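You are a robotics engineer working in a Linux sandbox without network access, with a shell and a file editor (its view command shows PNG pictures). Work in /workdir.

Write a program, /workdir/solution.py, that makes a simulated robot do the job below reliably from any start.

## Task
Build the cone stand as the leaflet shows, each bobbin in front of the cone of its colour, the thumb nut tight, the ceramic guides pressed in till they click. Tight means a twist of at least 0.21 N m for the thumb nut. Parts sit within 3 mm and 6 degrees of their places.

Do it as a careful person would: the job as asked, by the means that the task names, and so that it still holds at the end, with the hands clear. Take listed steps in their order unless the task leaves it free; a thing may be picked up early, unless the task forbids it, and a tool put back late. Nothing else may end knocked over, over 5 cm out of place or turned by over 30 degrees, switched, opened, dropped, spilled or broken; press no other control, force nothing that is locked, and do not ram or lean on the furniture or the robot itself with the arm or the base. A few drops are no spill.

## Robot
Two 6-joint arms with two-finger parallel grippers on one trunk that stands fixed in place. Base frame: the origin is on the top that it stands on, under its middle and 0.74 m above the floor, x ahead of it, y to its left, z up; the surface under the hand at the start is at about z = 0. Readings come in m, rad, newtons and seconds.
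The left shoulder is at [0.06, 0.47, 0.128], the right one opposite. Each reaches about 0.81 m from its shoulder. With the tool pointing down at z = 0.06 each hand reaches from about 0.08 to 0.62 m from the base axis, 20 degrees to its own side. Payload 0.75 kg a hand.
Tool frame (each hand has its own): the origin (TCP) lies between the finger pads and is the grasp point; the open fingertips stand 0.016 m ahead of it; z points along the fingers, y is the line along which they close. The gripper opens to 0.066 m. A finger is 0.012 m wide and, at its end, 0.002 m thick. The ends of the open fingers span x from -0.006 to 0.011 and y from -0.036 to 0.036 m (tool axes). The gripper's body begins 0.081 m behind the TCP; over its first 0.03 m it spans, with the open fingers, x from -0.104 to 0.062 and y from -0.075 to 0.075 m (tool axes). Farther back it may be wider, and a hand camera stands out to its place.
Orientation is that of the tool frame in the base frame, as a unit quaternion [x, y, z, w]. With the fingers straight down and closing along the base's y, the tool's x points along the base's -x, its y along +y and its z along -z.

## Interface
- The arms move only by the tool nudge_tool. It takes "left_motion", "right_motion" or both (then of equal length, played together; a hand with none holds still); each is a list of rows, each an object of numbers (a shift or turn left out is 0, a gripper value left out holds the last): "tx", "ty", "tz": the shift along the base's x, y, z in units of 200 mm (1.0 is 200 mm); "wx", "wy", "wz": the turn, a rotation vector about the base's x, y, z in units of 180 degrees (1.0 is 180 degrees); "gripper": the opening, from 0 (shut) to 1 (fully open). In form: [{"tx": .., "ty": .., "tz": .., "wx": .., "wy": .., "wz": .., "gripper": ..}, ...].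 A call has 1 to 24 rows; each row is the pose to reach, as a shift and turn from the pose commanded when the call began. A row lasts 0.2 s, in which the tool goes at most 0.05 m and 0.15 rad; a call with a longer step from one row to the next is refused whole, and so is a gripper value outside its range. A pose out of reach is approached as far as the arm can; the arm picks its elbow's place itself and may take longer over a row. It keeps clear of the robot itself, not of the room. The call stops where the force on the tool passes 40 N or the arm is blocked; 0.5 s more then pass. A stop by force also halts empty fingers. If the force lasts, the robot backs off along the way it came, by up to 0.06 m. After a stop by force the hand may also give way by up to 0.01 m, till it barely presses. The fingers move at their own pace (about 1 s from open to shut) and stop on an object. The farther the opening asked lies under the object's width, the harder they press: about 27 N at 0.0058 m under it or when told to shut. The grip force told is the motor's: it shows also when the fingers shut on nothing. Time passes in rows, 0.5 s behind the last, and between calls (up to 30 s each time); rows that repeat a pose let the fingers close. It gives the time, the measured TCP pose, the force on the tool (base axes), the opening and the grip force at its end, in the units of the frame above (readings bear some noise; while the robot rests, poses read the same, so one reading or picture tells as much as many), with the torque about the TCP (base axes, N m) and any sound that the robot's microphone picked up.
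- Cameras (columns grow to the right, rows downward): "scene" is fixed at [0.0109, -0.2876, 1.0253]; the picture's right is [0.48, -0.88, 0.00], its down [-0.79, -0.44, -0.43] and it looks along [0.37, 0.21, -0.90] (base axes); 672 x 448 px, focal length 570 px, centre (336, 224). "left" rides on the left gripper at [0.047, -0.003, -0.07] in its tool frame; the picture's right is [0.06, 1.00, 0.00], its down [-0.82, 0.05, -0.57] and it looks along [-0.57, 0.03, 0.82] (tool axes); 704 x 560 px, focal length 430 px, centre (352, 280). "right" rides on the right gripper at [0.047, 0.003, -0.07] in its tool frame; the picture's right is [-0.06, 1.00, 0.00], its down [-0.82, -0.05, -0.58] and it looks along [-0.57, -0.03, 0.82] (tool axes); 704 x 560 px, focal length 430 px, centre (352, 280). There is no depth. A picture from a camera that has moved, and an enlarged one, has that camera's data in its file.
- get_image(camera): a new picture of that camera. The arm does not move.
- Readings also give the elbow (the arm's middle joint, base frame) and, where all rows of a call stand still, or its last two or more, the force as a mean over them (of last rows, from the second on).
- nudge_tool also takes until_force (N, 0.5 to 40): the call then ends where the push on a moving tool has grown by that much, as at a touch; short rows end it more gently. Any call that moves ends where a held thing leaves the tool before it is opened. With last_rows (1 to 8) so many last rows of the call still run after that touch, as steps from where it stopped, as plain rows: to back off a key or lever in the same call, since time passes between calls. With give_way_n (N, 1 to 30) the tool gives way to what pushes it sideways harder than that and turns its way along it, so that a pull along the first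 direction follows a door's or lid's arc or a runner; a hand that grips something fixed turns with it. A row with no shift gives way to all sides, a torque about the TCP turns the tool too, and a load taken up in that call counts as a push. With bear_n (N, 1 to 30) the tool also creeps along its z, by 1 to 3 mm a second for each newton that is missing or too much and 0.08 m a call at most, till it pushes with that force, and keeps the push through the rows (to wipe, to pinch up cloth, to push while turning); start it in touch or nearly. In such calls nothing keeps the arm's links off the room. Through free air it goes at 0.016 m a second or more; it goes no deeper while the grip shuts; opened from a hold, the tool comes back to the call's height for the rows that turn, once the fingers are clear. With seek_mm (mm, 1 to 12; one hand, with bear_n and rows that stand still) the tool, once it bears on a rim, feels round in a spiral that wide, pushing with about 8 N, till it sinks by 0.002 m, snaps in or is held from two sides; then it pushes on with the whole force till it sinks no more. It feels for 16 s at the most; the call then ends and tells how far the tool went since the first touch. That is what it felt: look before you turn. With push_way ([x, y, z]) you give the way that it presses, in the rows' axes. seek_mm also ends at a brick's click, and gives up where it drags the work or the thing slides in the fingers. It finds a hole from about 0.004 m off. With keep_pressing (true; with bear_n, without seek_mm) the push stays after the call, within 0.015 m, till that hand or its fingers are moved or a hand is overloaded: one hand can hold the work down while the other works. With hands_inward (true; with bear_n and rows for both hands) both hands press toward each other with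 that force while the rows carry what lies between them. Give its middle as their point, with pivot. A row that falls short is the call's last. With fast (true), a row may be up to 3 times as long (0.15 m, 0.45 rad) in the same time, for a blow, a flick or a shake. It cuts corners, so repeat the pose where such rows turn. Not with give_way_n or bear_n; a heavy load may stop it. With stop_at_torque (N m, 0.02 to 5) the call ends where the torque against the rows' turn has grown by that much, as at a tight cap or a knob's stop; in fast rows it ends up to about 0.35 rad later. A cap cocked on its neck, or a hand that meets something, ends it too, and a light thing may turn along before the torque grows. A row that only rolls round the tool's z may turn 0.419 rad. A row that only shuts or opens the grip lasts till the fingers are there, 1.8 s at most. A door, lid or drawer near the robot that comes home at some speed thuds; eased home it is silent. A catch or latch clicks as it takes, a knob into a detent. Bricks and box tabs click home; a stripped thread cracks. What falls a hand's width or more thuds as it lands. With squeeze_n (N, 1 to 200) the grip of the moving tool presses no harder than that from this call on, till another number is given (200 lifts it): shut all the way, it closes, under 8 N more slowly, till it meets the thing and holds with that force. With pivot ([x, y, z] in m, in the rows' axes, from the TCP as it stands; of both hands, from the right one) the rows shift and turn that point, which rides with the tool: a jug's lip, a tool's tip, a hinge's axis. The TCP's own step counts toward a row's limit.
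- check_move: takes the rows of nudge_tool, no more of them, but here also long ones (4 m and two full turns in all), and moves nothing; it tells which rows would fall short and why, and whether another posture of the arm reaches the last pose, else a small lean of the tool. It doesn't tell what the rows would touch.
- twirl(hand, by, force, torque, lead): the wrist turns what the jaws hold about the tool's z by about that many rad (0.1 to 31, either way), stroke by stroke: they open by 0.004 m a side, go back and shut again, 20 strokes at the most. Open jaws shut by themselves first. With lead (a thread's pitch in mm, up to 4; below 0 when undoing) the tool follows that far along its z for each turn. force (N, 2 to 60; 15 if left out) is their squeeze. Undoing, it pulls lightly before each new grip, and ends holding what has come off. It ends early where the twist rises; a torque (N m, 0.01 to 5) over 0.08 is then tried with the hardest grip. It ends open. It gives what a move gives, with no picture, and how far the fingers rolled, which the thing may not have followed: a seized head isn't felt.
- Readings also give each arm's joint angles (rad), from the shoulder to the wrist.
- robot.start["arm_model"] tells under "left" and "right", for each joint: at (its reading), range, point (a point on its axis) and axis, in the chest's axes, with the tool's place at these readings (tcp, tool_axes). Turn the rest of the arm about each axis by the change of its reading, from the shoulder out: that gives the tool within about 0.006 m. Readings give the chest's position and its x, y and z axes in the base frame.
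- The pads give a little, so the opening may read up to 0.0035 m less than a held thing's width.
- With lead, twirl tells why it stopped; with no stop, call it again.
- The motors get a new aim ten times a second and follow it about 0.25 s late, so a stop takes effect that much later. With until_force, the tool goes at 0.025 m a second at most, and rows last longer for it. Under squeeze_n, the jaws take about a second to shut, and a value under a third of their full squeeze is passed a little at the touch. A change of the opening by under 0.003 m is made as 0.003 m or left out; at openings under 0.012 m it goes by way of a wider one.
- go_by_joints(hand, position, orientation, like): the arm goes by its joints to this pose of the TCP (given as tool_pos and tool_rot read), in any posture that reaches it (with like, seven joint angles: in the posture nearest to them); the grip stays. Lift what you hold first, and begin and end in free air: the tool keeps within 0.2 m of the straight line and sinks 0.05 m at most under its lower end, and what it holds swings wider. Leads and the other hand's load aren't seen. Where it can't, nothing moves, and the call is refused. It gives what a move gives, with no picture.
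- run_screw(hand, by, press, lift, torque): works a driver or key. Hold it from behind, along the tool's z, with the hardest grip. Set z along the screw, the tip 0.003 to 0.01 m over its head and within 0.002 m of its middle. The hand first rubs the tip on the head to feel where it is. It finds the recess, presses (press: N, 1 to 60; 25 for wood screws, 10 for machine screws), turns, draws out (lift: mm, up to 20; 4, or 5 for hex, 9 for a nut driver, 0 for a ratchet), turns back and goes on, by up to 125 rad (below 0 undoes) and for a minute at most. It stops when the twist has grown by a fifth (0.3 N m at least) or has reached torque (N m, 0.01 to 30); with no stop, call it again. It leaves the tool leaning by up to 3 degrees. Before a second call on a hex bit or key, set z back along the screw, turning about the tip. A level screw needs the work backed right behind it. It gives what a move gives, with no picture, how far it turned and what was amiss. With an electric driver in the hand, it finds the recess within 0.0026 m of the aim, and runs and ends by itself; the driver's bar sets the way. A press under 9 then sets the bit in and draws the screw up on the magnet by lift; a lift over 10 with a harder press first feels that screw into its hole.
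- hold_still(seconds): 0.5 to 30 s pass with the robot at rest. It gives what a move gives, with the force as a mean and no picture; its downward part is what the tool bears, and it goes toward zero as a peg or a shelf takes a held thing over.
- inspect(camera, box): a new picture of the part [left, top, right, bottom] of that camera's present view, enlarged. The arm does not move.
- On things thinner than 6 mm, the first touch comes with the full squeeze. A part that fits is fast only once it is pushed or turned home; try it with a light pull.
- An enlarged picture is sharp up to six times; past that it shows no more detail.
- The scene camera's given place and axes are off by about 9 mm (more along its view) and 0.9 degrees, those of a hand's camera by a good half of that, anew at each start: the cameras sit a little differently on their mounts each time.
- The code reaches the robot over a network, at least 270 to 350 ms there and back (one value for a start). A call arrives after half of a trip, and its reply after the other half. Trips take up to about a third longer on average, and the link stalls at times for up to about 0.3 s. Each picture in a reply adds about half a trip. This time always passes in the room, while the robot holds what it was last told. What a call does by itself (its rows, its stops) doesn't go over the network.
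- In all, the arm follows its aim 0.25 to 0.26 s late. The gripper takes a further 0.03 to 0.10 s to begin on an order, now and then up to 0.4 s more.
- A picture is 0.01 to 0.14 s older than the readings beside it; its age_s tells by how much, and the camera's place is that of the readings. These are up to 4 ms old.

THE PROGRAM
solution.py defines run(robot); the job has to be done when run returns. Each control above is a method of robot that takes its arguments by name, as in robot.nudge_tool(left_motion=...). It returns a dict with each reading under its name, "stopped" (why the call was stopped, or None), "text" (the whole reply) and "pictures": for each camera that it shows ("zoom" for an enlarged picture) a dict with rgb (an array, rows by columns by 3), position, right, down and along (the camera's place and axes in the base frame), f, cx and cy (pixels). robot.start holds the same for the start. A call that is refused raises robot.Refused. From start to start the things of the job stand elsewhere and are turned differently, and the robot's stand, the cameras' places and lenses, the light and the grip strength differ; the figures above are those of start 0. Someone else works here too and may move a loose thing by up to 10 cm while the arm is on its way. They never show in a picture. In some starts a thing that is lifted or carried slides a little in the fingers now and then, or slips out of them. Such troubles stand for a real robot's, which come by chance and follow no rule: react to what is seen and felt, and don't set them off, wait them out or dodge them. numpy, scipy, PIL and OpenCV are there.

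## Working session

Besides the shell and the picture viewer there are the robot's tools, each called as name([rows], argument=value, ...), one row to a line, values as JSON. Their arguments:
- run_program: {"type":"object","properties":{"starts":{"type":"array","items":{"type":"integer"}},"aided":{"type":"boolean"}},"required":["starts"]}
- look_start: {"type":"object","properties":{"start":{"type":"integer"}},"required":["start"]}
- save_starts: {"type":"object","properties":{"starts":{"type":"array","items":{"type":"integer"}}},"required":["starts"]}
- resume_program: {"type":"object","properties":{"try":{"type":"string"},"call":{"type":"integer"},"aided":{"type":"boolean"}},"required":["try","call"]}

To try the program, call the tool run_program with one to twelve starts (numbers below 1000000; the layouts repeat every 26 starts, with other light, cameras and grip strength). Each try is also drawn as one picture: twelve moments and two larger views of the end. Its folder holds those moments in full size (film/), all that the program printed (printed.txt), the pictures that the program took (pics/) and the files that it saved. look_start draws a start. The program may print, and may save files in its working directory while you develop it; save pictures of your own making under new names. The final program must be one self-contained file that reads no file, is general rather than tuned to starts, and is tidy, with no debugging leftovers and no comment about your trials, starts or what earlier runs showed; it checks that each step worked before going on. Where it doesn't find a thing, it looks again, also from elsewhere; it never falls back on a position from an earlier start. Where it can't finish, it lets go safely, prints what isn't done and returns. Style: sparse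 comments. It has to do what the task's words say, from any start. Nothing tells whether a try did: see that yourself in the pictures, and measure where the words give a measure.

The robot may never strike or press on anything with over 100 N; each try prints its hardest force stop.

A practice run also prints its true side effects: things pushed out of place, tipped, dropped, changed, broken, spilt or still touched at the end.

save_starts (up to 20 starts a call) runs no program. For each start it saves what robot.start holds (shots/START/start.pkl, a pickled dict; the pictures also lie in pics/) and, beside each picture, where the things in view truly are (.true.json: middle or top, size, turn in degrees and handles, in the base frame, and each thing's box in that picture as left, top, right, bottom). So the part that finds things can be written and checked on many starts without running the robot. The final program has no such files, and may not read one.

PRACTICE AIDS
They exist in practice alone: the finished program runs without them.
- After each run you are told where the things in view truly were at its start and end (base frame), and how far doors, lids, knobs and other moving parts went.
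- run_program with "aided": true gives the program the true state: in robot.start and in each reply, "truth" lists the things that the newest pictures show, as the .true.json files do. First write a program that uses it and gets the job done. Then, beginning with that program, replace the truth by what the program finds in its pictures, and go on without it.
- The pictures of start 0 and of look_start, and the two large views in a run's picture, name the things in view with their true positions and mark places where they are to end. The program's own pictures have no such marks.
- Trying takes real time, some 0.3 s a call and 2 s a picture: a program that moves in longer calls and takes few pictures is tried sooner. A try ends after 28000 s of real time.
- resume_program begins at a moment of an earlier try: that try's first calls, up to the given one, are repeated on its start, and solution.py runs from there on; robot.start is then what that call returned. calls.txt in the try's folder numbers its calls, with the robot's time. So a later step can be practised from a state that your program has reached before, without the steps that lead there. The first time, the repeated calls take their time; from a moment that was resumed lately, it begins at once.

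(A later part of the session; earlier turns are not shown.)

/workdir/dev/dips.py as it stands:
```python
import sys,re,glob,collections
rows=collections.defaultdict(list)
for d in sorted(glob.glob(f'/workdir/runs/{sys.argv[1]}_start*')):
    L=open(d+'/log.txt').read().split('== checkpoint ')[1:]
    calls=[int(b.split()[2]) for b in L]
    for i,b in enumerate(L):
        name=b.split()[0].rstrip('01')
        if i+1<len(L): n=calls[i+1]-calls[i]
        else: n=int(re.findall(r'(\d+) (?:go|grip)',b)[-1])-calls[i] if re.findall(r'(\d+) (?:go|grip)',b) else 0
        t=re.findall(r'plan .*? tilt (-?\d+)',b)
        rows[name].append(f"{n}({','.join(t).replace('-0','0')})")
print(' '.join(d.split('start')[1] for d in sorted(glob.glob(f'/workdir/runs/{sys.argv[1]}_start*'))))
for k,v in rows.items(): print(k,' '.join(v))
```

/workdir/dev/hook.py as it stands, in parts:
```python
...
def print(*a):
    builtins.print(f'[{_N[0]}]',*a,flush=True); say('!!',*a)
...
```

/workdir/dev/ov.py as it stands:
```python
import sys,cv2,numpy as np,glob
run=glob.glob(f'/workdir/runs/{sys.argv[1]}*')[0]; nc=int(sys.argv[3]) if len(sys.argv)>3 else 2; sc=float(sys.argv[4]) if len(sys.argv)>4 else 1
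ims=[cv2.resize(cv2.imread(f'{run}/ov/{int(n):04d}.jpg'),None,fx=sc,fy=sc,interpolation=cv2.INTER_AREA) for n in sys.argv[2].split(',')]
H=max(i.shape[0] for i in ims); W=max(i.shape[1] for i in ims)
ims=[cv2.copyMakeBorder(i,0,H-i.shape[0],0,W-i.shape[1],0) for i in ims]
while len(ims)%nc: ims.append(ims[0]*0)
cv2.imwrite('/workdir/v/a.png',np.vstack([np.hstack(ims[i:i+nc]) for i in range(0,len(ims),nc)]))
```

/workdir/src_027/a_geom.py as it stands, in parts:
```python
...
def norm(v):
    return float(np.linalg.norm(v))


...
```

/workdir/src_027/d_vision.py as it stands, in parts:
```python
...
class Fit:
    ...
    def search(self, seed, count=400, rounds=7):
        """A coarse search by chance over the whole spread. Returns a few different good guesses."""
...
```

View /workdir/v/a.png

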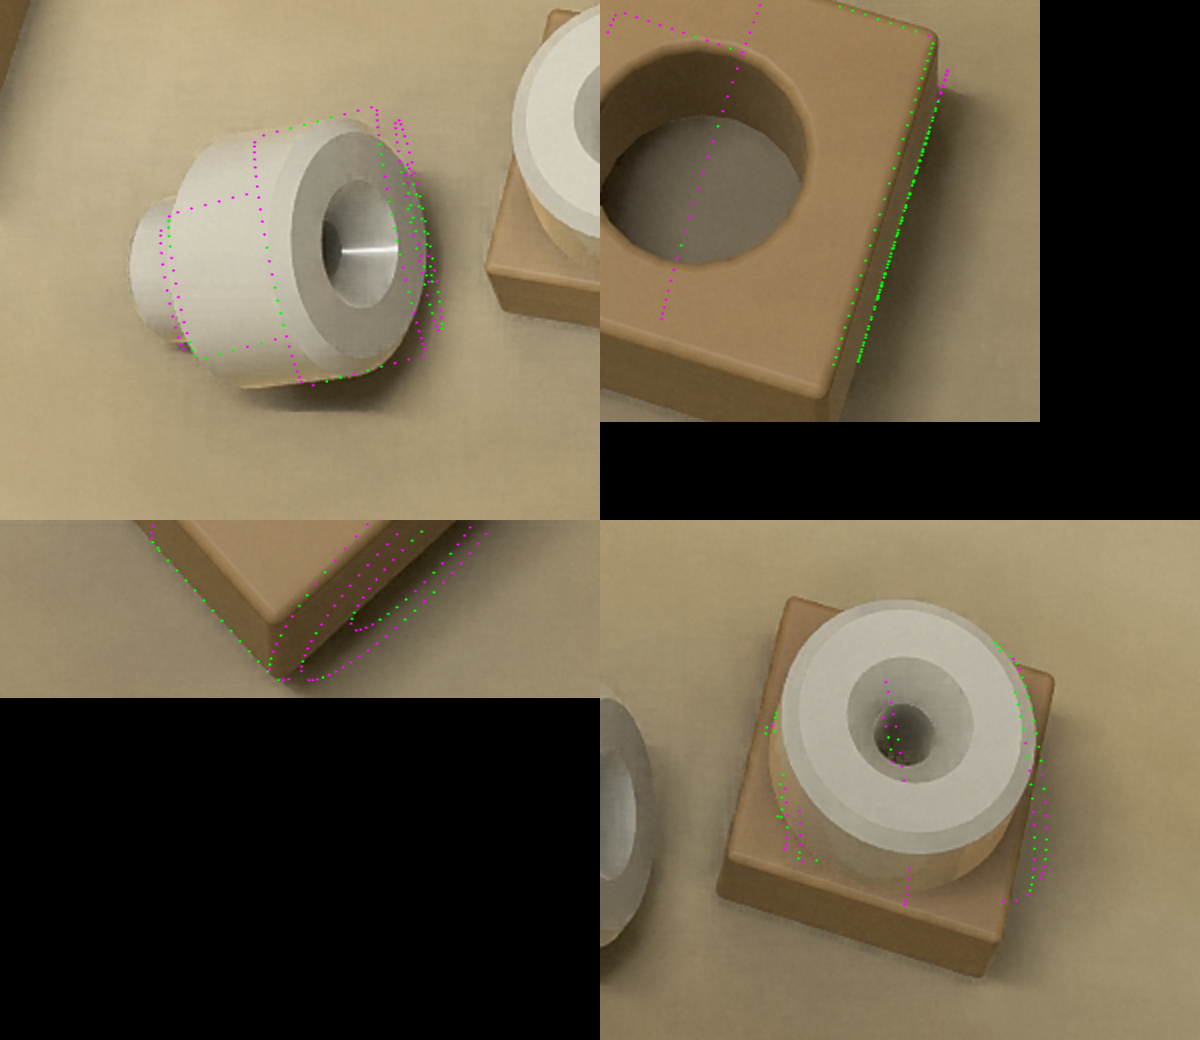

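```bash
cd /workdir; L=runs/027_start147/log.txt; n=$(grep -n "checkpoint nut" $L | cut -d: -f1); sed -n "$n,+75p" $L | cut -c1-150 | grep -v "^    off" | head -62; python3 dev/ov.py 027_start147 145,146,717,661,667,671 3 0.6
```

```text
== checkpoint nut0 call 604 cpu 1472 20:34:59
  [606] track 0.84 z2.6 0.2s base42 righ89 nut81
plan nut right Seat tilt 8 take 22 at [ 428. -282.   18.] 0.1s
  [608] track 0.74 z2.2 0.1s righ75 nut73
      609 go miss [-0.2 -0.2 -1.9] [-0.2  0.3  0.1] F [1. 1. 2.] 46.1
  [610] track 0.76 z1.5 0.1s righ78 nut75
      611 go miss [-0.3 -0.1  0.7] [0.  0.1 0.1] F [0. 0. 1.] 46.1
  612 grip 30.1
  [615] track 0.84 z1.3 0.5s base68 left80 mast78 guid89 wash73 nut75 spin55 spin73 dish71 dish81 felt74 cone78 cone85
      616 go miss [ 0.3  0.8 -3.7] [-0.1  0.3  0. ] F [ 7. 10.  7.] 30.1
  [617] track 0.85 z0.8 0.4s base82 left84 mast75 guid87 wash74 nut78 spin58 spin70 dish68 dish86 felt77 cone80 cone83
      618 go miss [ 0.2  0.6 -1.4] [ 0.1 -0.   0.1] F [6. 8. 5.] 30.1
      619 go miss [-1.  -1.3  3.9] [ 0.3 -0.2  0.1] F [ 0.  0. -1.] 30.1
      620 go miss [-0.5 -0.8 -1.7] [-0.3  0.   0. ] F [-3. -5. -4.] 30.1
  [621] track 0.86 z0.8 0.6s base89 left84 mast74 guid89 wash77 nut76 spin56 spin70 dish71 dish86 felt75 cone79 cone86
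      622 go miss [-0.8 -0.3  2.5] [ 0.4 -0.1  0. ] F [2. 4. 0.] 30.1
      623 go miss [-1.1 -1.   1.8] [0.1 0.  0. ] F [4. 6. 3.] 30.1
  [624] track 0.80 z6.2 0.4s base87 left75 mast79 guid82 wash77 nut76 spin43 spin65 dish72 dish81 felt70 cone68 cone80
      625 go miss [-1.5 -1.7  2.9] [ 0.2 -0.   0. ] F [-3. -4. -8.] 30.1
    turn q5 1.73 twist -0.04
  627 grip 43.0
  [630] track 0.79 z2.6 1.0s base64 righ78 guid82 nut71 guid74 spin57 spin48 dish75 dish72 felt61 cone77 cone83
      631 go miss [-1.  -1.1  3.4] [ 0.5 -0.2  0. ] F [2. 1. 0.] 43.0
      632 go miss [-0.  -0.2 -0.9] [-0.2  0.2 -0. ] F [-6. -9. -7.] 43.0
  633 grip 30.7
    turn q5 2.39 twist -0.06
  636 grip 42.9
  [639] wide try [('base', 0.53)]
  [639] track 0.78 z2.4 2.2s base56 left87 righ82 guid77 wash53 nut65 guid75 spin63 dish87 dish83 felt63 cone85 cone87 MISS mast 0.37 MISS spindle 0.2
      640 go miss [ 0.5  1.1 -7.9] [-0.8  0.5  0. ] F [6. 9. 4.] 42.9
      641 go miss [-0.5 -1.1  5.1] [ 0.6 -0.4  0. ] F [-2. -2. -4.] 42.9
      642 go miss [-0.7 -1.6  5.1] [ 0.4 -0.3 -0. ] F [-6. -9. -6.] 42.9
      643 go miss [-0.7 -1.6  5.5] [ 0.5 -0.3 -0. ] F [-7. -9. -8.] 42.9
  644 grip 30.2
    turn q5 -0.78 twist -0.04
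  646 grip 43.4
  [648] track 0.79 z1.7 1.2s base65 left89 righ82 guid81 nut71 guid78 spin61 dish82 dish82 felt62 cone87 cone86 MISS spindle 0.28
      649 go miss [-0.5 -0.2  0.2] [ 0.  -0.2  0.2] F [ 8. 12.  7.] 43.4
  650 grip 30.2
    turn q5 2.39 twist -0.03
  653 grip 43.2
  [656] track 0.78 z3.0 0.8s base69 left87 righ86 guid78 nut71 guid79 spin71 dish76 dish80 felt65 cone84 cone82
      657 go miss [-0.1  0.1 -2.3] [-0.2  0.1 -0. ] F [ 1.  1. -1.] 43.2
      658 go miss [-0.4 -0.7  0.6] [-0.  0.  0.] F [-4. -6. -6.] 43.2
      659 go miss [-0.1 -0.3  1.4] [ 0.2 -0.1  0.1] F [-3. -5. -6.] 43.2
      660 go miss [ 0.3  0.2 -1.8] [-0. -0. -0.] F [-4. -6. -6.] 43.2
  661 grip 30.7
    turn q5 2.40 twist -0.10
  664 grip 42.9
  [667] track 0.74 z1.6 1.8s base56 left88 righ86 guid60 guid81 spin65 dish77 dish80 felt63 cone86 cone88 MISS washer 0.16 MISS nut 0.20 MISS spindle 
!! the nut does not show where it should be; trying again
  668 grip 49.8
  [671] track 0.84 z1.5 0.4s base78 righ88 bobb83 bobb78 guid84 guid73 spin53 dish83 felt62 cone75
!! the nut does not show where it should be; trying again
  672 grip 49.8
  [675] track 0.87 z0.7 0.5s base86 righ88 bobb56 guid78 MISS guide 0.00
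!! the nut does not show where it should be; trying again
  676 grip 49.8
!! the nut does not show where it should be; trying again
  [680] track 0.75 z2.1 0.5s left79 mast56 guid78 spin62 cone76 MISS washer 0.40 MISS nut 0.21
   [680] trials nut r0.04 0.3s []
   [680] trials nut r0.13 2.6s [][ WARN:0@0.037] global loadsave.cpp:275 findDecoder imread_('/workdir/runs/027_start147/ov/0661.jpg'): can't open/read file: check file path/integrity
Traceback (most recent call last):
  File "/workdir/dev/ov.py", line 3, in <module>
    ims=[cv2.resize(cv2.imread(f'{run}/ov/{int(n):04d}.jpg'),None,fx=sc,fy=sc,interpolation=cv2.INTER_AREA) for n in sys.argv[2].split(',')]
         ~~~~~~~~~~^^^^^^^^^^^^^^^^^^^^^^^^^^^^^^^^^^^^^^^^^^^^^^^^^^^^^^^^^^^^^^^^^^^^^^^^^^^^^^^^^^^^^^^^
cv2.error: OpenCV(4.12.0) /io/opencv/modules/imgproc/src/resize.cpp:4208: error: (-215:Assertion failed) !ssize.empty() in function 'resize'
```

View /workdir/v/a.png

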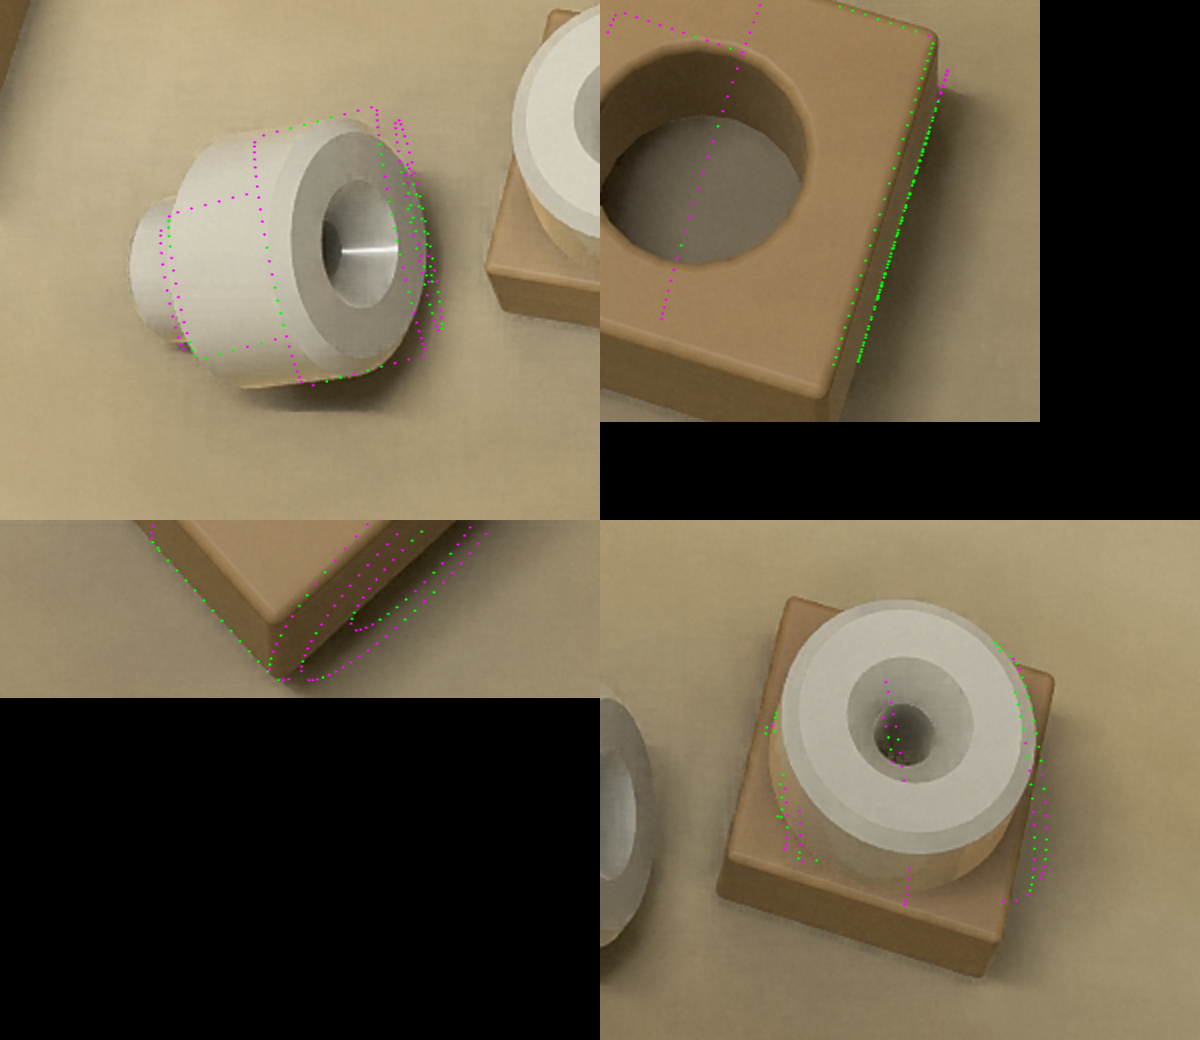

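```bash
cd /workdir; python3 dev/ov.py 027_start147 145,146,717,656,667,680 3 0.62
```

```text
(no output)
```

View /workdir/v/a.png

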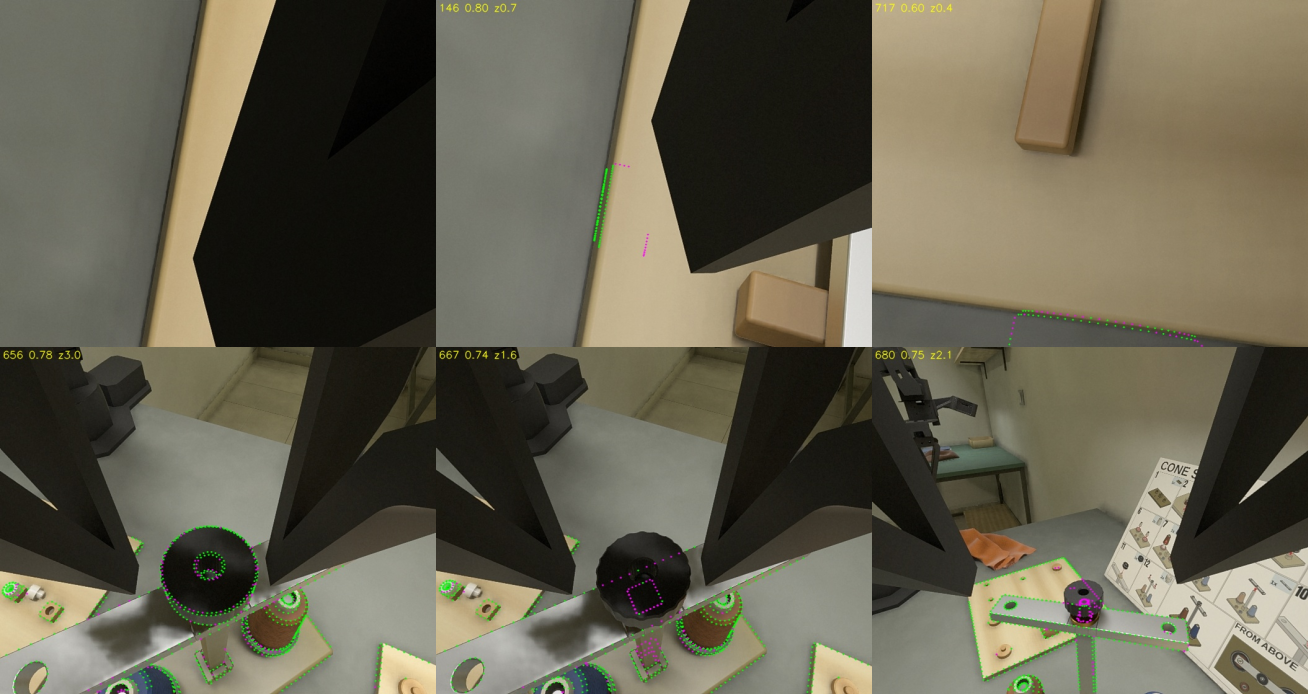

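```bash
cd /workdir; L=runs/027_start147/log.txt; sed -n 183,222p $L | cut -c1-130; for s in 130 131 133 134 139 141 143 144 145 148 150; do echo -n "$s: "; sed -n '/checkpoint base/,/checkpoint bobbin0/p' runs/027_start$s/log.txt | grep -cE "grip 2[78]"| tr '\n' ' '; grep "^base" runs/027_start$s/log.txt; done
```

```text
      197 go miss [ 0.2  0.4 -0.4] [ 0.2  0.1 -0. ] F [-1. -2. -2.] 44.0
  198 grip 28.5
      199 go miss [18.4 -4.3 -6.3] [ 0.2 -1.1 -1.3] F [17. 11. -4.] 28.5
      200 go miss [23.3 -6.9 -6. ] [-0.6 -1.5 -2.3] F [16.  4. -6.] 28.6
      201 go miss [23.4 -8.7 -5.4] [-0.8 -1.6 -2. ] F [16.  1. -3.] 28.8
      202 go miss [22.9 -6.1 -5.2] [-0.7 -1.6 -1.7] F [16.  6. -3.] 28.6
  204 grip 45.8
  [207] track 0.81 z2.1 0.5s base85 left83 righ49 spin63 spin68 dish67 dish67 felt81 felt81 hold78 hold86 cone85 cone83
  [209] track 0.81 z2.0 0.3s base81 left81 dish66 felt82 felt74
      210 go miss [ 0.5  0.8 -1.4] [0.  0.1 0.1] F [1. 3. 2.] 43.7
      211 go miss [-0.3 -1.4 -1.4] [-0.5  0.3  0.1] F [ 2.  2. -1.] 43.7
      212 go miss [ 0.6  0.5 -1.1] [0.  0.  0.1] F [ 0.  0. -3.] 43.7
  213 grip 28.5
      214 go miss [-24.8   1.5  -7.7] [-1.5  2.6 -0.7] F [-21.  -9.  -2.] 29.4
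      215 go miss [-29.    7.6  -8. ] [-0.6  3.1 -0.4] F [-20.   3.  -1.] 30.7
      216 go miss [-27.    9.2  -8.2] [-0.6  3.  -0.5] F [-20.  -2.  -4.] 31.8
      217 go miss [-25.9  10.6  -8.3] [-0.6  3.1 -0.5] F [-13.   7.   5.] 32.5
  219 grip 46.6
  [222] track 0.84 z4.6 0.7s base83 left87 righ86 nut79 spin78 spin71 dish66 cone87 cone88
base [318.99 -68.69   0.32] -36.61 0.86
== checkpoint bobbin0 call 222 cpu 1326 20:23:28
  [224] track 0.84 z1.8 0.3s righ92 bobb72 bobb76 mast90 guid87 wash72 nut70 guid61
    off [ 264.3 -216.    -5.2] tilt 0.0
plan bobbin right Seat tilt -0 take -25 at [ 355. -420.   15.] 1.0s
  [226] track 0.81 z2.8 0.1s righ88 bobb69 bobb83 mast82
      227 go miss [-0.2  0.1 -1.3] [ 0.   0.2 -0.1] F [2. 0. 1.] 40.0
  [228] track 0.79 z2.0 0.2s righ88 bobb66 bobb81
      229 go miss [ 0.3  1.7 -0.2] [-0.1 -0.1  0.1] F [ 1. -0.  2.] 40.0
      230 go miss [-0.1  0.1 -0.2] [0.1 0.1 0.1] F [ 2.  1. -2.] 40.0
  231 grip 24.3
  [235] track 0.79 z2.3 0.2s base80 left80 bobb79
      236 go miss [ 1.3 -0.5  0.6] [ 0.2 -0.  -0.2] F [2. 3. 2.] 24.3
  [237] track 0.80 z1.4 0.2s base82 left79 bobb76
      238 go miss [ 0.1 -0.9  0.5] [ 0.1  0.  -0.1] F [-2. -3. -0.] 24.3
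    off [ 0.6 -0.6 22.4] tilt 0.1
      239 go miss [ 0.4 -0.2  0.7] [ 0.2 -0.1 -0.1] F [-1. -3.  0.] 24.3
    off [ 0.4  0.2 20.6] tilt 0.2
      240 go miss [ 0.5 -0.1  0.3] [ 0.   0.  -0.1] F [-2. -3.  0.] 24.3
    off [0.4 0.2 9.2] tilt 0.0
  [241] track 0.80 z0.4 0.2s base83 left69 bobb80
130: 1 base [230.29 -81.02  -0.49] 0.25 0.59
131: 1 base [224.91 -58.68  -0.89] 177.66 0.59
133: 2 base [232.94 -67.38  -0.95] -154.68 0.59
134: 1 base [210.55 -88.82  -0.71] 7.99 0.6
139: 2 base [221.71 -63.88  -0.37] -163.32 0.57
141: 1 base [230.68 -82.52  -0.82] 7.66 0.58
143: 1 base [231.86 -58.52  -0.98] -172.42 0.59
144: 1 base [208.93 -75.72  -1.14] 24.75 0.59
145: 1 base [213.44 -74.74  -0.87] 7.71 0.58
148: 1 base [230.41 -58.83  -0.92] -165.74 0.58
150: 4 base [219.65 -85.39   0.11] 14.06 0.58
```

```bash
cd /workdir; L=runs/027_start139/log.txt; n=$(grep -n "checkpoint dish0" $L | cut -d: -f1); sed -n "$n,\$p" $L | grep -v "^    off" | sed 's/np.float64//g; s/track //; s/ go miss/ m/' | cut -c1-165 | head -90
```

```text
== checkpoint dish0 call 211 cpu 75 19:50:08
  [213] 0.87 z1.1 0.3s left90 dish87 dish78 felt83 felt83 cone83 cone82
plan dish left Seat tilt 23 take 20 at [355. 225.  14.] 1.3s
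  [215] 0.82 z1.7 0.3s left87 dish78 dish77 hold54 cone84 cone80
      216 m [ 0.1 -0.5  0.4] [ 0.  -0.   0.2] F [ 1. -2.  2.] 65.5
  [217] 0.80 z1.5 0.2s left84 dish79 cone79 cone78
      218 m [ 0.2 -0.7  0.5] [0.  0.1 0.2] F [-1. -0.  1.] 65.5
  219 grip 56.3
  [222] recheck moved dish [1.48 0.06 5.82] [0.06 2.82 0.01] score 0.79
  [222] 0.81 z1.0 0.3s base89 righ88 mast79 wash57 nut64 guid66 guid65 spin89 dish80
!! >> nudge_tool stopped in row 7 (left hand): the held thing left the tool; the commanded p None
!! the dish slipped in the fingers; trying again
  224 grip 0.0
  225 grip 65.5
  [228] 0.78 z1.1 1.3s base76 left78 righ89 mast86 wash54 nut71 guid66 spin80 MISS bobbin 0.02 MISS dish -0.04
   [228] trials dish r0.04 1.9s [((0.17), 90), ((0.15), 90), ((0.11), 83), ((0.1), 91)]
   [228] trials dish r0.13 9.2s [((0.34), 90), ((0.33), 91), ((0.24), 90), ((0.23), 90)]
   [229] trials dish r0.012 1.6s [((0.37), 98), ((0.27), 90), ((0.27), 90), ((0.28), 90)]
   [230] trials dish r0.012 2.4s [((0.29), 90), ((0.23), 90), ((0.24), 90), ((0.22), 91)]
   [230] trials dish r0.04 1.8s [((0.19), 90), ((0.1), 86)]
   [230] trials dish r0.13 12.1s [((0.37), 90), ((0.29), 90), ((0.21), 90), ((0.21), 90)]
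   [231] trials dish r0.012 2.5s [((0.45), 82), ((0.23), 90), ((0.24), 90), ((0.2), 89)]
  [233] 0.80 z1.7 1.5s base78 left76 righ80 spin81 MISS bobbin -0.00 MISS dish 0.01
   [233] trials dish r0.04 1.8s [((0.2), 90), ((0.12), 84)]
   [233] trials dish r0.13 9.9s [((0.26), 90), ((0.2), 90), ((0.19), 90), ((0.15), 95)]
  [235] 0.77 z1.1 0.9s base73 left88 righ91 bobb60 mast71 wash63 nut70 guid56 guid61 spin79 spin79 MISS bobbin -0.01 MISS dish -0.02
   [235] trials dish r0.04 2.1s [((0.2), 90), ((0.15), 90), ((0.09), 98), ((0.08), 81)]
   [235] trials dish r0.13 9.0s [((0.28), 90), ((0.28), 90), ((0.26), 90), ((0.21), 92)]
  [237] 0.73 z1.9 1.8s base72 left88 righ87 bobb67 mast64 guid70 wash42 nut74 guid60 guid63 spin66 spin83 MISS bobbin 0.02 MISS dish -0.04
   [237] trials dish r0.04 1.1s [((0.42), 90), ((0.32), 89)]
   [238] trials dish r0.012 2.1s [((0.21), 90), ((0.21), 90), ((0.14), 90), ((0.11), 91)]
   [238] trials dish r0.13 8.6s [((0.49), 90), ((0.41), 90), ((0.39), 90), ((0.32), 90)]
   [239] trials dish r0.012 2.3s [((0.39), 90), ((0.39), 90), ((0.27), 90), ((0.28), 90)]
  [241] 0.76 z1.0 0.6s base74 left81 righ88 bobb63 mast82 wash46 nut75 guid70 spin79 spin89 MISS bobbin -0.04
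   [241] trials dish r0.12 10.5s [((0.45), 77), ((0.36), 90), ((0.36), 90), ((0.27), 90)]
   [242] trials dish r0.012 3.0s [((0.26), 90), ((0.28), 90), ((0.19), 90), ((0.12), 88)]
   [243] trials dish r0.012 3.6s [((0.29), 90), ((0.26), 90), ((0.22), 90), ((0.1), 88)]
  [245] 0.79 z1.0 0.7s base77 left81 righ91 mast81 wash51 nut69 guid64 spin82 spin78 MISS bobbin 0.04
   [245] trials dish r0.12 9.6s [((0.61), 84), ((0.38), 90), ((0.32), 90), ((0.3), 93)]
   [246] trials dish r0.012 2.3s [((0.58), 83), ((0.52), 83), ((0.44), 84), ((0.41), 97)]
  [246] FOUND dish [269.  27.  30.] tilt 83 black
plan dish left Spot tilt -98 take 105 at [269.  27.  30.] 8.4s
  [248] recheck moved dish [ 1.61 -3.69  0.66] [12.95  4.    0.01] score 0.70
  [248] 0.71 z2.2 1.4s base64 left81 bobb63 dish65 felt79 felt82 MISS bobbin 0.00
      249 m [0.9 0.2 1. ] [ 0.5  0.1 -0.1] F [ 1. -2.  2.] 65.5
  [250] recheck moved dish [ 9.44  2.63 -1.39] [ 1.41 -0.07  0.03] score 0.74
  [250] 0.73 z1.2 1.0s base68 left79 bobb57 dish62 felt82 MISS bobbin 0.03
      251 m [0.6 1.2 0.2] [0.4 0.1 0.2] F [-0.  0.  1.] 65.5
      252 m [0.8 0.9 0.3] [0.3 0.1 0.3] F [ 1. -1. -1.] 65.5
      253 m [-0.  -0.5  0.1] [ 0.1 -0.1  0.2] F [ 1. -0.  0.] 65.5
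  254 grip 0.0
!! the fingers closed to 0 mm on the dish; trying again
  255 grip 65.5
  [258] 0.78 z1.2 1.5s base75 left86 righ94 bobb67 wash53 nut63 spin75 MISS bobbin 0.03 MISS dish 0.02
   [258] trials dish r0.04 4.3s [((0.39), 73), ((0.4), 73), ((0.35), 102), ((0.24), 90)]
   [259] trials dish r0.012 3.2s [((0.47), 105), ((0.23), 75), ((0.23), 75), ((0.21), 90)]
   [259] trials dish r0.13 16.5s [((0.7), 75), ((0.38), 75), ((0.39), 106), ((0.29), 90)]
   [260] trials dish r0.012 3.6s [((0.51), 105), ((0.26), 90), ((0.21), 90), ((0.19), 90)]
   [260] trials dish r0.04 4.0s [((0.38), 70), ((0.27), 90), ((0.2), 90), ((0.09), 94)]
   [261] trials dish r0.012 2.9s [((0.26), 90), ((0.25), 90), ((0.22), 90), ((0.24), 90)]
   [261] trials dish r0.13 16.0s [((0.62), 105), ((0.29), 82), ((0.28), 90), ((0.22), 90)]
   [262] trials dish r0.012 2.8s [((0.57), 105), ((0.57), 105), ((0.55), 105), ((0.31), 75)]
  [262] FOUND dish [222.   7.  29.] tilt 105 black
plan dish left Spot tilt -90 take -73 at [222.   7.  29.] 9.1s
  [264] recheck moved dish [-1.01  4.28  1.52] [-10.43  -3.16   0.02] score 0.72
  [264] 0.77 z0.9 1.4s base74 righ84 bobb72 mast79 guid76 nut59 guid62 guid67 spin77 dish70 MISS bobbin -0.08 MISS washer 0.39
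      265 m [-0.3  0.5 -1. ] [0.2 0.2 0.1] F [ 1. -3.  1.] 65.5
  [266] recheck moved dish [-1.    3.18  0.16] [-2.69 -0.79  0.04] score 0.70
  [266] 0.74 z1.6 1.2s base70 righ83 bobb71 mast76 guid80 wash42 nut53 guid62 guid59 spin81 dish61 MISS bobbin -0.05
      267 m [-0.5  1.7  0.2] [0.1 0.1 0. ] F [-1.  5.  0.] 65.5
      268 m [ 0.2 -0.1  0.4] [-0.2 -0.1  0.1] F [-0.  2.  0.] 65.5
  269 grip 0.0
!! the fingers closed to 0 mm on the dish; trying again
  270 grip 66.0
  [273] 0.76 z0.9 1.1s base75 left84 righ90 bobb71 wash53 nut62 guid69 guid62 spin82 spin68 felt81 MISS bobbin 0.01 MISS dish 0.27
   [273] trials dish r0.04 6.6s [((0.52), 106), ((0.26), 75), ((0.27), 90), ((0.26), 77)]
   [274] trials dish r0.012 3.7s [((0.5), 107), ((0.52), 108), ((0.37), 106), ((0.27), 90)]
   [274] trials dish r0.13 19.1s [((0.37), 112), ((0.23), 90), ((0.21), 90), ((0.18), 90)]
   [275] trials dish r0.012 1.6s [((0.25), 112), ((0.29), 90), ((0.2), 90), ((0.21), 90)]
   [275] trials dish r0.04 4.7s [((0.31), 73), ((0.35), 101), ((0.34), 72), ((0.21), 90)]
   [276] trials dish r0.012 2.7s [((0.51), 107), ((0.21), 90), ((0.21), 73), ((0.2), 90)]
   [276] trials dish r0.13 14.1s [((0.24), 90), ((0.2), 90), ((0.16), 90), ((0.12), 90)]
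  [278] 0.71 z1.4 1.6s base72 left81 righ83 bobb71 mast69 wash41 nut52 guid52 guid55 spin64 spin78 felt85 MISS bobbin -0.04 MISS dish 0.19
   [278] trials dish r0.04 3.1s [((0.32), 90), ((0.3), 90), ((0.22), 78), ((0.27), 90)]
   [279] trials dish r0.012 3.3s [((0.25), 90), ((0.21), 90), ((0.22), 90), ((0.2), 90)]
   [279] trials dish r0.13 8.5s [((0.29), 90), ((0.29), 90), ((0.25), 90), ((0.19), 89)]
  [281] 0.77 z1.0 1.2s base69 left85 righ89 bobb73 mast80 guid75 wash64 nut68 guid63 guid62 spin81 spin60 felt83 felt81 cone70 MISS bobbin 0.02 MISS dish 0.32
   [281] trials dish r0.04 5.3s [((0.25), 90), ((0.26), 90), ((0.18), 90), ((0.21), 92)]
   [281] trials dish r0.13 12.9s [((0.3), 90), ((0.26), 99), ((0.23), 90), ((0.24), 90)]
  [283] 0.79 z1.2 0.7s base73 left82 righ82 bobb69 spin76 spin83 felt82 felt84 MISS bobbin 0.03 MISS dish 0.14
```

```bash
cd /workdir; L=runs/027_start139/log.txt; tail -32 $L | grep -v "^    off" | grep -v trials| sed 's/np.float64//g; s/track //; s/ go miss/ m/' | cut -c1-150; sed -n '335,340p' runs/027_start139/calls.txt | cut -c1-200; python3 dev/ov.py 027_start139 222,228,235,241,246,262 3 0.62
```

```text
  [318] FOUND dish [ 97. -75.  42.] tilt 95 black
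plan dish right Spot tilt 90 take 15 at [ 97. -75.  42.] 17.8s
  [321] 0.80 z1.5 1.6s base83 left90 bobb78 spin79 spin85 MISS bobbin 0.16 MISS dish 0.07
!! the dish does not show where it should be; trying again
  322 grip 66.0
  [326] 0.78 z0.7 1.4s base77 righ75 bobb75 guid68 spin79 MISS dish -0.01
  [331] 0.75 z1.2 0.7s base68 righ85 bobb75 mast72 guid84 wash47 nut74 guid61 guid60 spin83 MISS bobbin 0.05 MISS dish -0.05
  [332] FOUND dish [ -23. -101.   33.] tilt 106 black
plan dish right Seat tilt 60 take 153 at [ -23. -101.   33.] 0.2s
!! no free way for the right hand; trying again
  334 grip 66.0
!! the left hand did not get where it was sent (out of reach); trying again
  339 grip 66.0
!! the left hand did not get where it was sent (out of reach); trying again
  343 grip 66.0
!! the left hand did not get where it was sent (out of reach); trying again
  347 grip 66.0
!! Stopped: the dish could not be fitted
!! the left hand did not get where it was sent (out of reach)
!! Not done: dish 1 is not fitted; dish 2 is not fitted; felt 1 is not fitted; felt 2 is not fitted; holder 1 is not fitted; holder 2 is not fitted; c
335 1086.5 s nudge_tool
336 1088.1 s nudge_tool
337 1092.7 s nudge_tool
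338 1093.7 s nudge_tool
339 1095.0 s nudge_tool
340 1096.8 s nudge_tool
```

View /workdir/v/a.png

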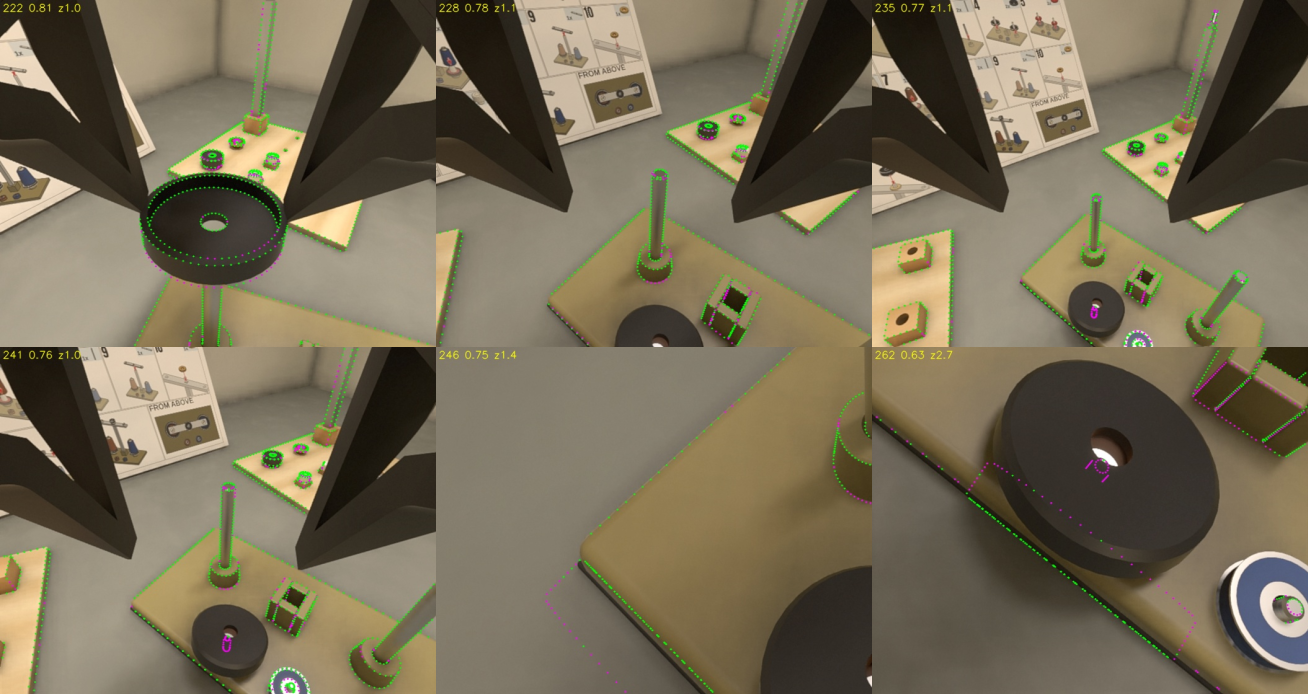

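```bash
cd /workdir; python3 - <<'EOF'
import glob,re,numpy as np
for f in sorted(glob.glob('runs/02[457]_start*/log.txt')):
    out=[];held=False
    for l in open(f):
        m=re.match(r'\s+\d+ grip ([\d.]+)',l)
        if l.startswith('plan'): held=False; n=0
        if m and 'n' in dir():
            n+=1; held=(n==1)
        m=re.search(r'\[(\d+)\] recheck moved (.+?) \[(.*?)\] \[(.*?)\]',l)
        if m and held:
            d=np.array(m[3].split(),float); r=np.array(m[4].split(),float)
            if np.linalg.norm(d)>2.5 or np.linalg.norm(r)>4: out.append(f'{m[1]}:{m[2][:4]}({d[0]:.0f},{d[2]:.0f};{r[1]:.0f}°)')
        if 'slipped' in l: out.append('SLIP')
    print(f.split('/')[1],*out)
EOF
```

```text
024_start28 206:dish(1,3;-1°) 230:felt(-1,-4;10°) 350:felt(-1,1;-6°)
024_start31 156:spin(5,-2;3°) 188:spin(4,-2;3°) 192:spin(3,-2;2°)
024_start33
024_start39
024_start42 79:bobb(1,-1;5°) SLIP 271:dish(-5,7;-0°)
024_start50 129:spin(3,-2;2°)
025_start106 112:spin(4,-2;3°)
025_start109 155:spin(4,-1;3°) 188:spin(5,-2;4°) 201:spin(5,-3;4°)
025_start110 216:felt(0,-1;12°)
025_start111 311:cone(2,2;2°)
025_start112 220:felt(-1,-0;-3°) 222:felt(2,-14;3°)
025_start114 64:bobb(-2,2;-8°) 99:bobb(1,-1;6°)
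025_start116 98:bobb(1,-1;6°) 179:spin(4,-2;4°) 286:felt(-0,0;-6°)
025_start120 66:bobb(1,0;7°) 145:spin(3,-1;3°) 157:spin(3,-1;2°) 511:felt(-1,-0;-14°) 588:hold(-1,-2;-5°) 594:hold(-0,3;2°) 671:mast(-4,-0;-1°)
025_start123
025_start125 111:bobb(-0,-1;-5°) 204:spin(3,-1;2°) 214:spin(5,-2;3°) 218:spin(6,-2;4°) 430:mast(2,-1;1°)
025_start126
025_start128
027_start130 70:bobb(-0,-1;-8°) 155:spin(3,-1;3°)
027_start131 145:spin(3,-1;3°) 150:spin(3,-2;3°) 158:spin(3,-2;3°) 163:spin(4,-2;4°) 177:spin(3,-2;3°) 184:spin(2,-2;3°)
027_start133 369:mast(-5,0;-1°)
027_start134 114:spin(3,-2;3°)
027_start139 167:spin(3,-1;3°) 171:spin(3,-2;3°) 194:spin(4,-2;4°) 199:spin(3,-2;3°) 222:dish(1,6;3°) SLIP
027_start141 358:mast(8,37;2°)
027_start143 113:spin(-4,1;-2°)
027_start144
027_start145 118:spin(4,-2;4°) 124:spin(4,-2;4°) 130:spin(4,-2;4°) 253:felt(-0,-1;6°) 410:mast(5,-1;2°)
027_start147 331:spin(-3,2;-3°)
027_start148 200:felt(-0,-3;8°) 336:cone(4,3;1°) 363:mast(5,-0;2°)
027_start150 129:bobb(1,-1;8°) 155:bobb(1,-1;6°)
```

```bash
cd /workdir; python3 dev/dips.py 027 | cut -c1-200; L=runs/027_start131/log.txt; n=$(grep -n "\[143\]\|\[141\]\|\[142\]" $L | head -1| cut -d: -f1); sed -n "$n,+42p" $L | sed 's/np.float64//g; s/track //; s/ go miss/ m/' | cut -c1-120
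```

```text
130 131 133 134 139 141 143 144 145 147 148 150
base 21() 20() 36() 20() 40() 21() 18() 22() 21() 62() 20() 67()
bobbin 34(-8) 25(0) 25(15) 25(8) 29(15) 29(0) 24(0) 21(8) 24(15) 27(8) 27(0) 22(0) 24(15) 24(0) 24(8) 21(8) 23(-8) 32(0) 24(0) 24(0) 23(8) 25(0) 32(0) 28(8)
spindle 26(15) 36(23) 27(23) 90(15) 26(15) 24(23) 34(15) 23(23) 33(15) 65(15) 31(15,15) 26(23) 27(23) 26(15) 33(15) 27(15) 39(15) 27(15) 37(8) 31(38) 24(15) 23(15) 30(15) 27(15)
dish 24(15) 25(23) 23(30) 23(15) 22(23) 24(23) 25(23) 22(23) 136(23,-98,-90,-105,-90,90,60) 21(23) 26(23) 22(23) 21(23) 22(23) 24(30) 23(15) 21(30) 22(8) 27(38) 22(23) 24(23) 22(23) 26(23)
felt 28(15) 21(23) 25(23) 21(15) 23(23) 22(23) 22(15) 21(23) 23(15) 26(23) 21(23) 24(23) 24(23) 22(15) 24(15) 34(23) 22(8) 24(45) 28(23) 25(23) 22(23) 22(23)
holder 21(23) 23(30) 22(23) 21(23) 23(23) 21(23) 23(23) 30(23) 25(23) 25(60) 23(23) 21(23) 23(23) 32(15) 34(15) 25(23) 21(8) 24(38) 26(23) 30(23) 23(23) 22(23)
cone 27(23) 25(30) 21(30) 21(23) 21(23) 22(30) 21(23) 23(30) 25(23) 21(30) 24(30) 24(23) 28(30) 22(23) 22(23) 25(30) 22(15) 21(53) 23(30) 26(23) 26(23) 28(30)
mast 27(0) 26(0) 38(0) 24(0) 33(0) 32(0) 26(0) 63(0) 32(8) 38(0) 32(0)
guidearm 27(8) 22(8) 23(8) 45(0) 23(8) 24(0) 24(0) 26(8) 26(45) 36(8) 25(0)
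washer 25(8) 21(8) 22(8) 21(8) 22(0) 21(8) 25(0) 21(0) 25(8) 22(0) 25(0)
nut 106(0) 92(0) 95(0) 92(0) 93(0) 98(0) 109(0) 96(0) 72(8) 99(0) 101(0)
guide 40(0) 36(8) 39(8) 29(0) 37(15) 33(0) 33(0) 34(8) 33(0) 34(15) 38(8) 29(0) 34(0) 32(8) 43(0) 39(8) 36(15) 30(0) 33(0) 38(23)
square 35() 31() 14() 15() 8() 13() 27() 18() 16() 28()
end 0() 0() 0() 0() 0() 0() 0() 0() 0() 0()sed: -e expression #1, char 1: unknown command: ','
```

```bash
cd /workdir; L=runs/027_start131/log.txt; n=$(grep -n "checkpoint spindle1" $L | cut -d: -f1); sed -n "$((n+8)),+50p" $L | sed 's/np.float64//g; s/track //; s/ go miss/ m/' | cut -c1-110
```

```text
      131 m [ 0.3  1.  -0.9] [ 0.2  0.  -0.1] F [-1.  1. -3.] 23.7
      132 m [-0.3 -0.3  0.2] [-0.1  0.2 -0. ] F [-1.  2. -1.] 23.7
  133 grip 8.6
  [136] 0.84 z1.9 0.3s base85 righ88 guid72 spin84
      137 m [ 0.1  0.  -0.7] [-0.   0.1  0. ] F [-1.  3. -2.] 8.6
  [138] 0.83 z0.5 0.2s base85 righ82 guid76 spin81
      139 m [1.1 0.3 0.4] [ 0.  -0.1 -0.2] F [-0.  3.  0.] 8.6
    off [-1.2 -0.4 24.3] tilt 0.1
      140 m [-0.6 -0.5 -0.5] [-0.1 -0.  -0. ] F [ 1. -2.  0.] 8.6
    off [ 0.6  0.6 21.4] tilt 0.1
      141 m [-0.8 -0.4  0. ] [-0.   0.2 -0.2] F [ 0. -3. -2.] 8.6
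    off [ 1.1  0.5 23.9] tilt 0.2
      142 m [-0.4  0.6 -2. ] [-0.   0.1 -0.2] F [ 0.  0. -2.] 8.6
    off [ 0.6 -0.5 19.9] tilt 0.1
      143 m [ 0.2 -2.1  6.9] [-0.9 -0.1 -0.2] F [0. 5. 3.] 8.6
    off [-0.4  3.3 17.8] tilt 0.9
      144 m [-0.3 -0.8  1.2] [ 0.   0.1 -0.2] F [ 1. -5. -1.] 8.6
  [145] recheck moved spindle [ 3.49 -0.52 -1.33] [ 0.47  3.28 -0.05] score 0.84
  [145] 0.83 z0.8 0.2s base86 righ88 guid67 spin81
      146 m [ 1.4 -0.3  0.1] [-0.1 -0.1 -0.1] F [ 2. -5. -1.] 8.6
    off [-1.6  0.3 24.1] tilt 0.1
      147 m [-0.2  0.3  0.1] [0.  0.2 0. ] F [ 0.  2. -1.] 8.6
    off [ 0.4 -0.3 22. ] tilt 0.2
      148 m [ 0.1 -1.9  6.6] [-0.9 -0.1  0.1] F [ 0. -1.  6.] 8.6
    off [-0.3  3.2 17.6] tilt 0.9
      149 m [-0.2  0.5  1.7] [ 0.  -0.   0.1] F [-0.  3. -3.] 8.6
  [150] recheck moved spindle [ 3.48 -0.26 -1.56] [0.29 3.16 0.16] score 0.83
  [150] 0.82 z0.6 0.2s base84 righ76 spin79
      151 m [-0.   0.2  1.2] [-0.2 -0.1  0.1] F [ 1. -6. -2.] 8.6
    off [-0.2  0.  25.1] tilt 0.2
      152 m [ 0.4 -1.4  5.8] [-0.8 -0.1 -0.3] F [ 2. -2.  8.] 8.6
    off [-1.3  3.1 16.7] tilt 0.8
      153 m [-0.2  0.3  0.1] [ 0.1  0.2 -0.1] F [ 1. -0. -1.] 8.6
  [154] 0.83 z4.7 0.3s base84 righ78 spin80
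      155 m [-0.   0.2 -0.1] [-0.   0.  -0.1] F [ 1. -6. -1.] 8.6
    off [ 0.1 -0.2 23.8] tilt 0.0
      156 m [ 0.3 -1.7  6.7] [-1.  -0.1 -0.1] F [-1.  2.  3.] 8.6
    off [-0.4  1.7 17.6] tilt 1.0
      157 m [ 0.  -0.4  0.9] [-0.2  0.1 -0.1] F [-0. -1. -3.] 8.6
  [158] recheck moved spindle [ 3.08 -0.25 -1.63] [ 0.19  3.1  -0.17] score 0.86
  [158] 0.81 z0.7 0.2s base82 righ61 spin83
      159 m [-0.   0.7 -1.6] [0.1 0.  0. ] F [ 0. -2. -2.] 8.6
    off [ 0.1 -0.8 22.3] tilt 0.1
      160 m [ 0.1 -0.2  0.3] [-0.1  0.   0. ] F [-0.  4. -0.] 8.6
    off [-0.1  0.3 22.2] tilt 0.1
      161 m [ 0.7 -2.9  7.1] [-1.1 -0.2  0.1] F [-0.  0.  4.] 8.6
    off [-0.2  5.5 18. ] tilt 1.1
      162 m [ 0.  -0.7  1.4] [-0.3 -0.1  0. ] F [ 1. -5. -2.] 8.6
  [163] recheck moved spindle [ 3.78 -0.21 -2.18] [ 0.17  3.9  -0.1 ] score 0.84
  [163] 0.82 z0.6 0.2s base81 righ70 spin81
      164 m [-0.2 -0.5  2.7] [-0.3 -0.  -0. ] F [ 1. -3. -2.] 8.6
```

```bash
cd /workdir; python3 dev/ov.py 027_start131 138,150 2 1.0; L=runs/027_start131/log.txt; sed -n '/checkpoint spindle1/,/checkpoint dish0/p' $L | grep -A1 -B1 -E "off .* (1[0-9]|[0-9])\.[0-9]?\]" | grep off | cut -c1-60 | paste - - - - | sed 's/  */ /g' | head -12
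```

```text
 off [ 0.6 -0.5 19.9] tilt 0.1	 off [-0.4 3.3 17.8] tilt 0.9	 off [-0.3 3.2 17.6] tilt 0.9	 off [-1.3 3.1 16.7] tilt 0.8
 off [-0.4 1.7 17.6] tilt 1.0	 off [-1.9 2.6 17.1] tilt 0.8	 off [-1.6 4.5 17.2] tilt 0.9	 off [-2.3 0.4 17.7] tilt 0.9
 off [ 2.7 3.8 18.1] tilt 1.0	 off [ 0.3 0. 12.3] tilt 0.2	 off [ 0.3 0. 12.3] tilt 0.2	 off [ 0.2 -0.1 1.8] tilt 0.3
 off [0. 0. 0.1] tilt 0.1			
```

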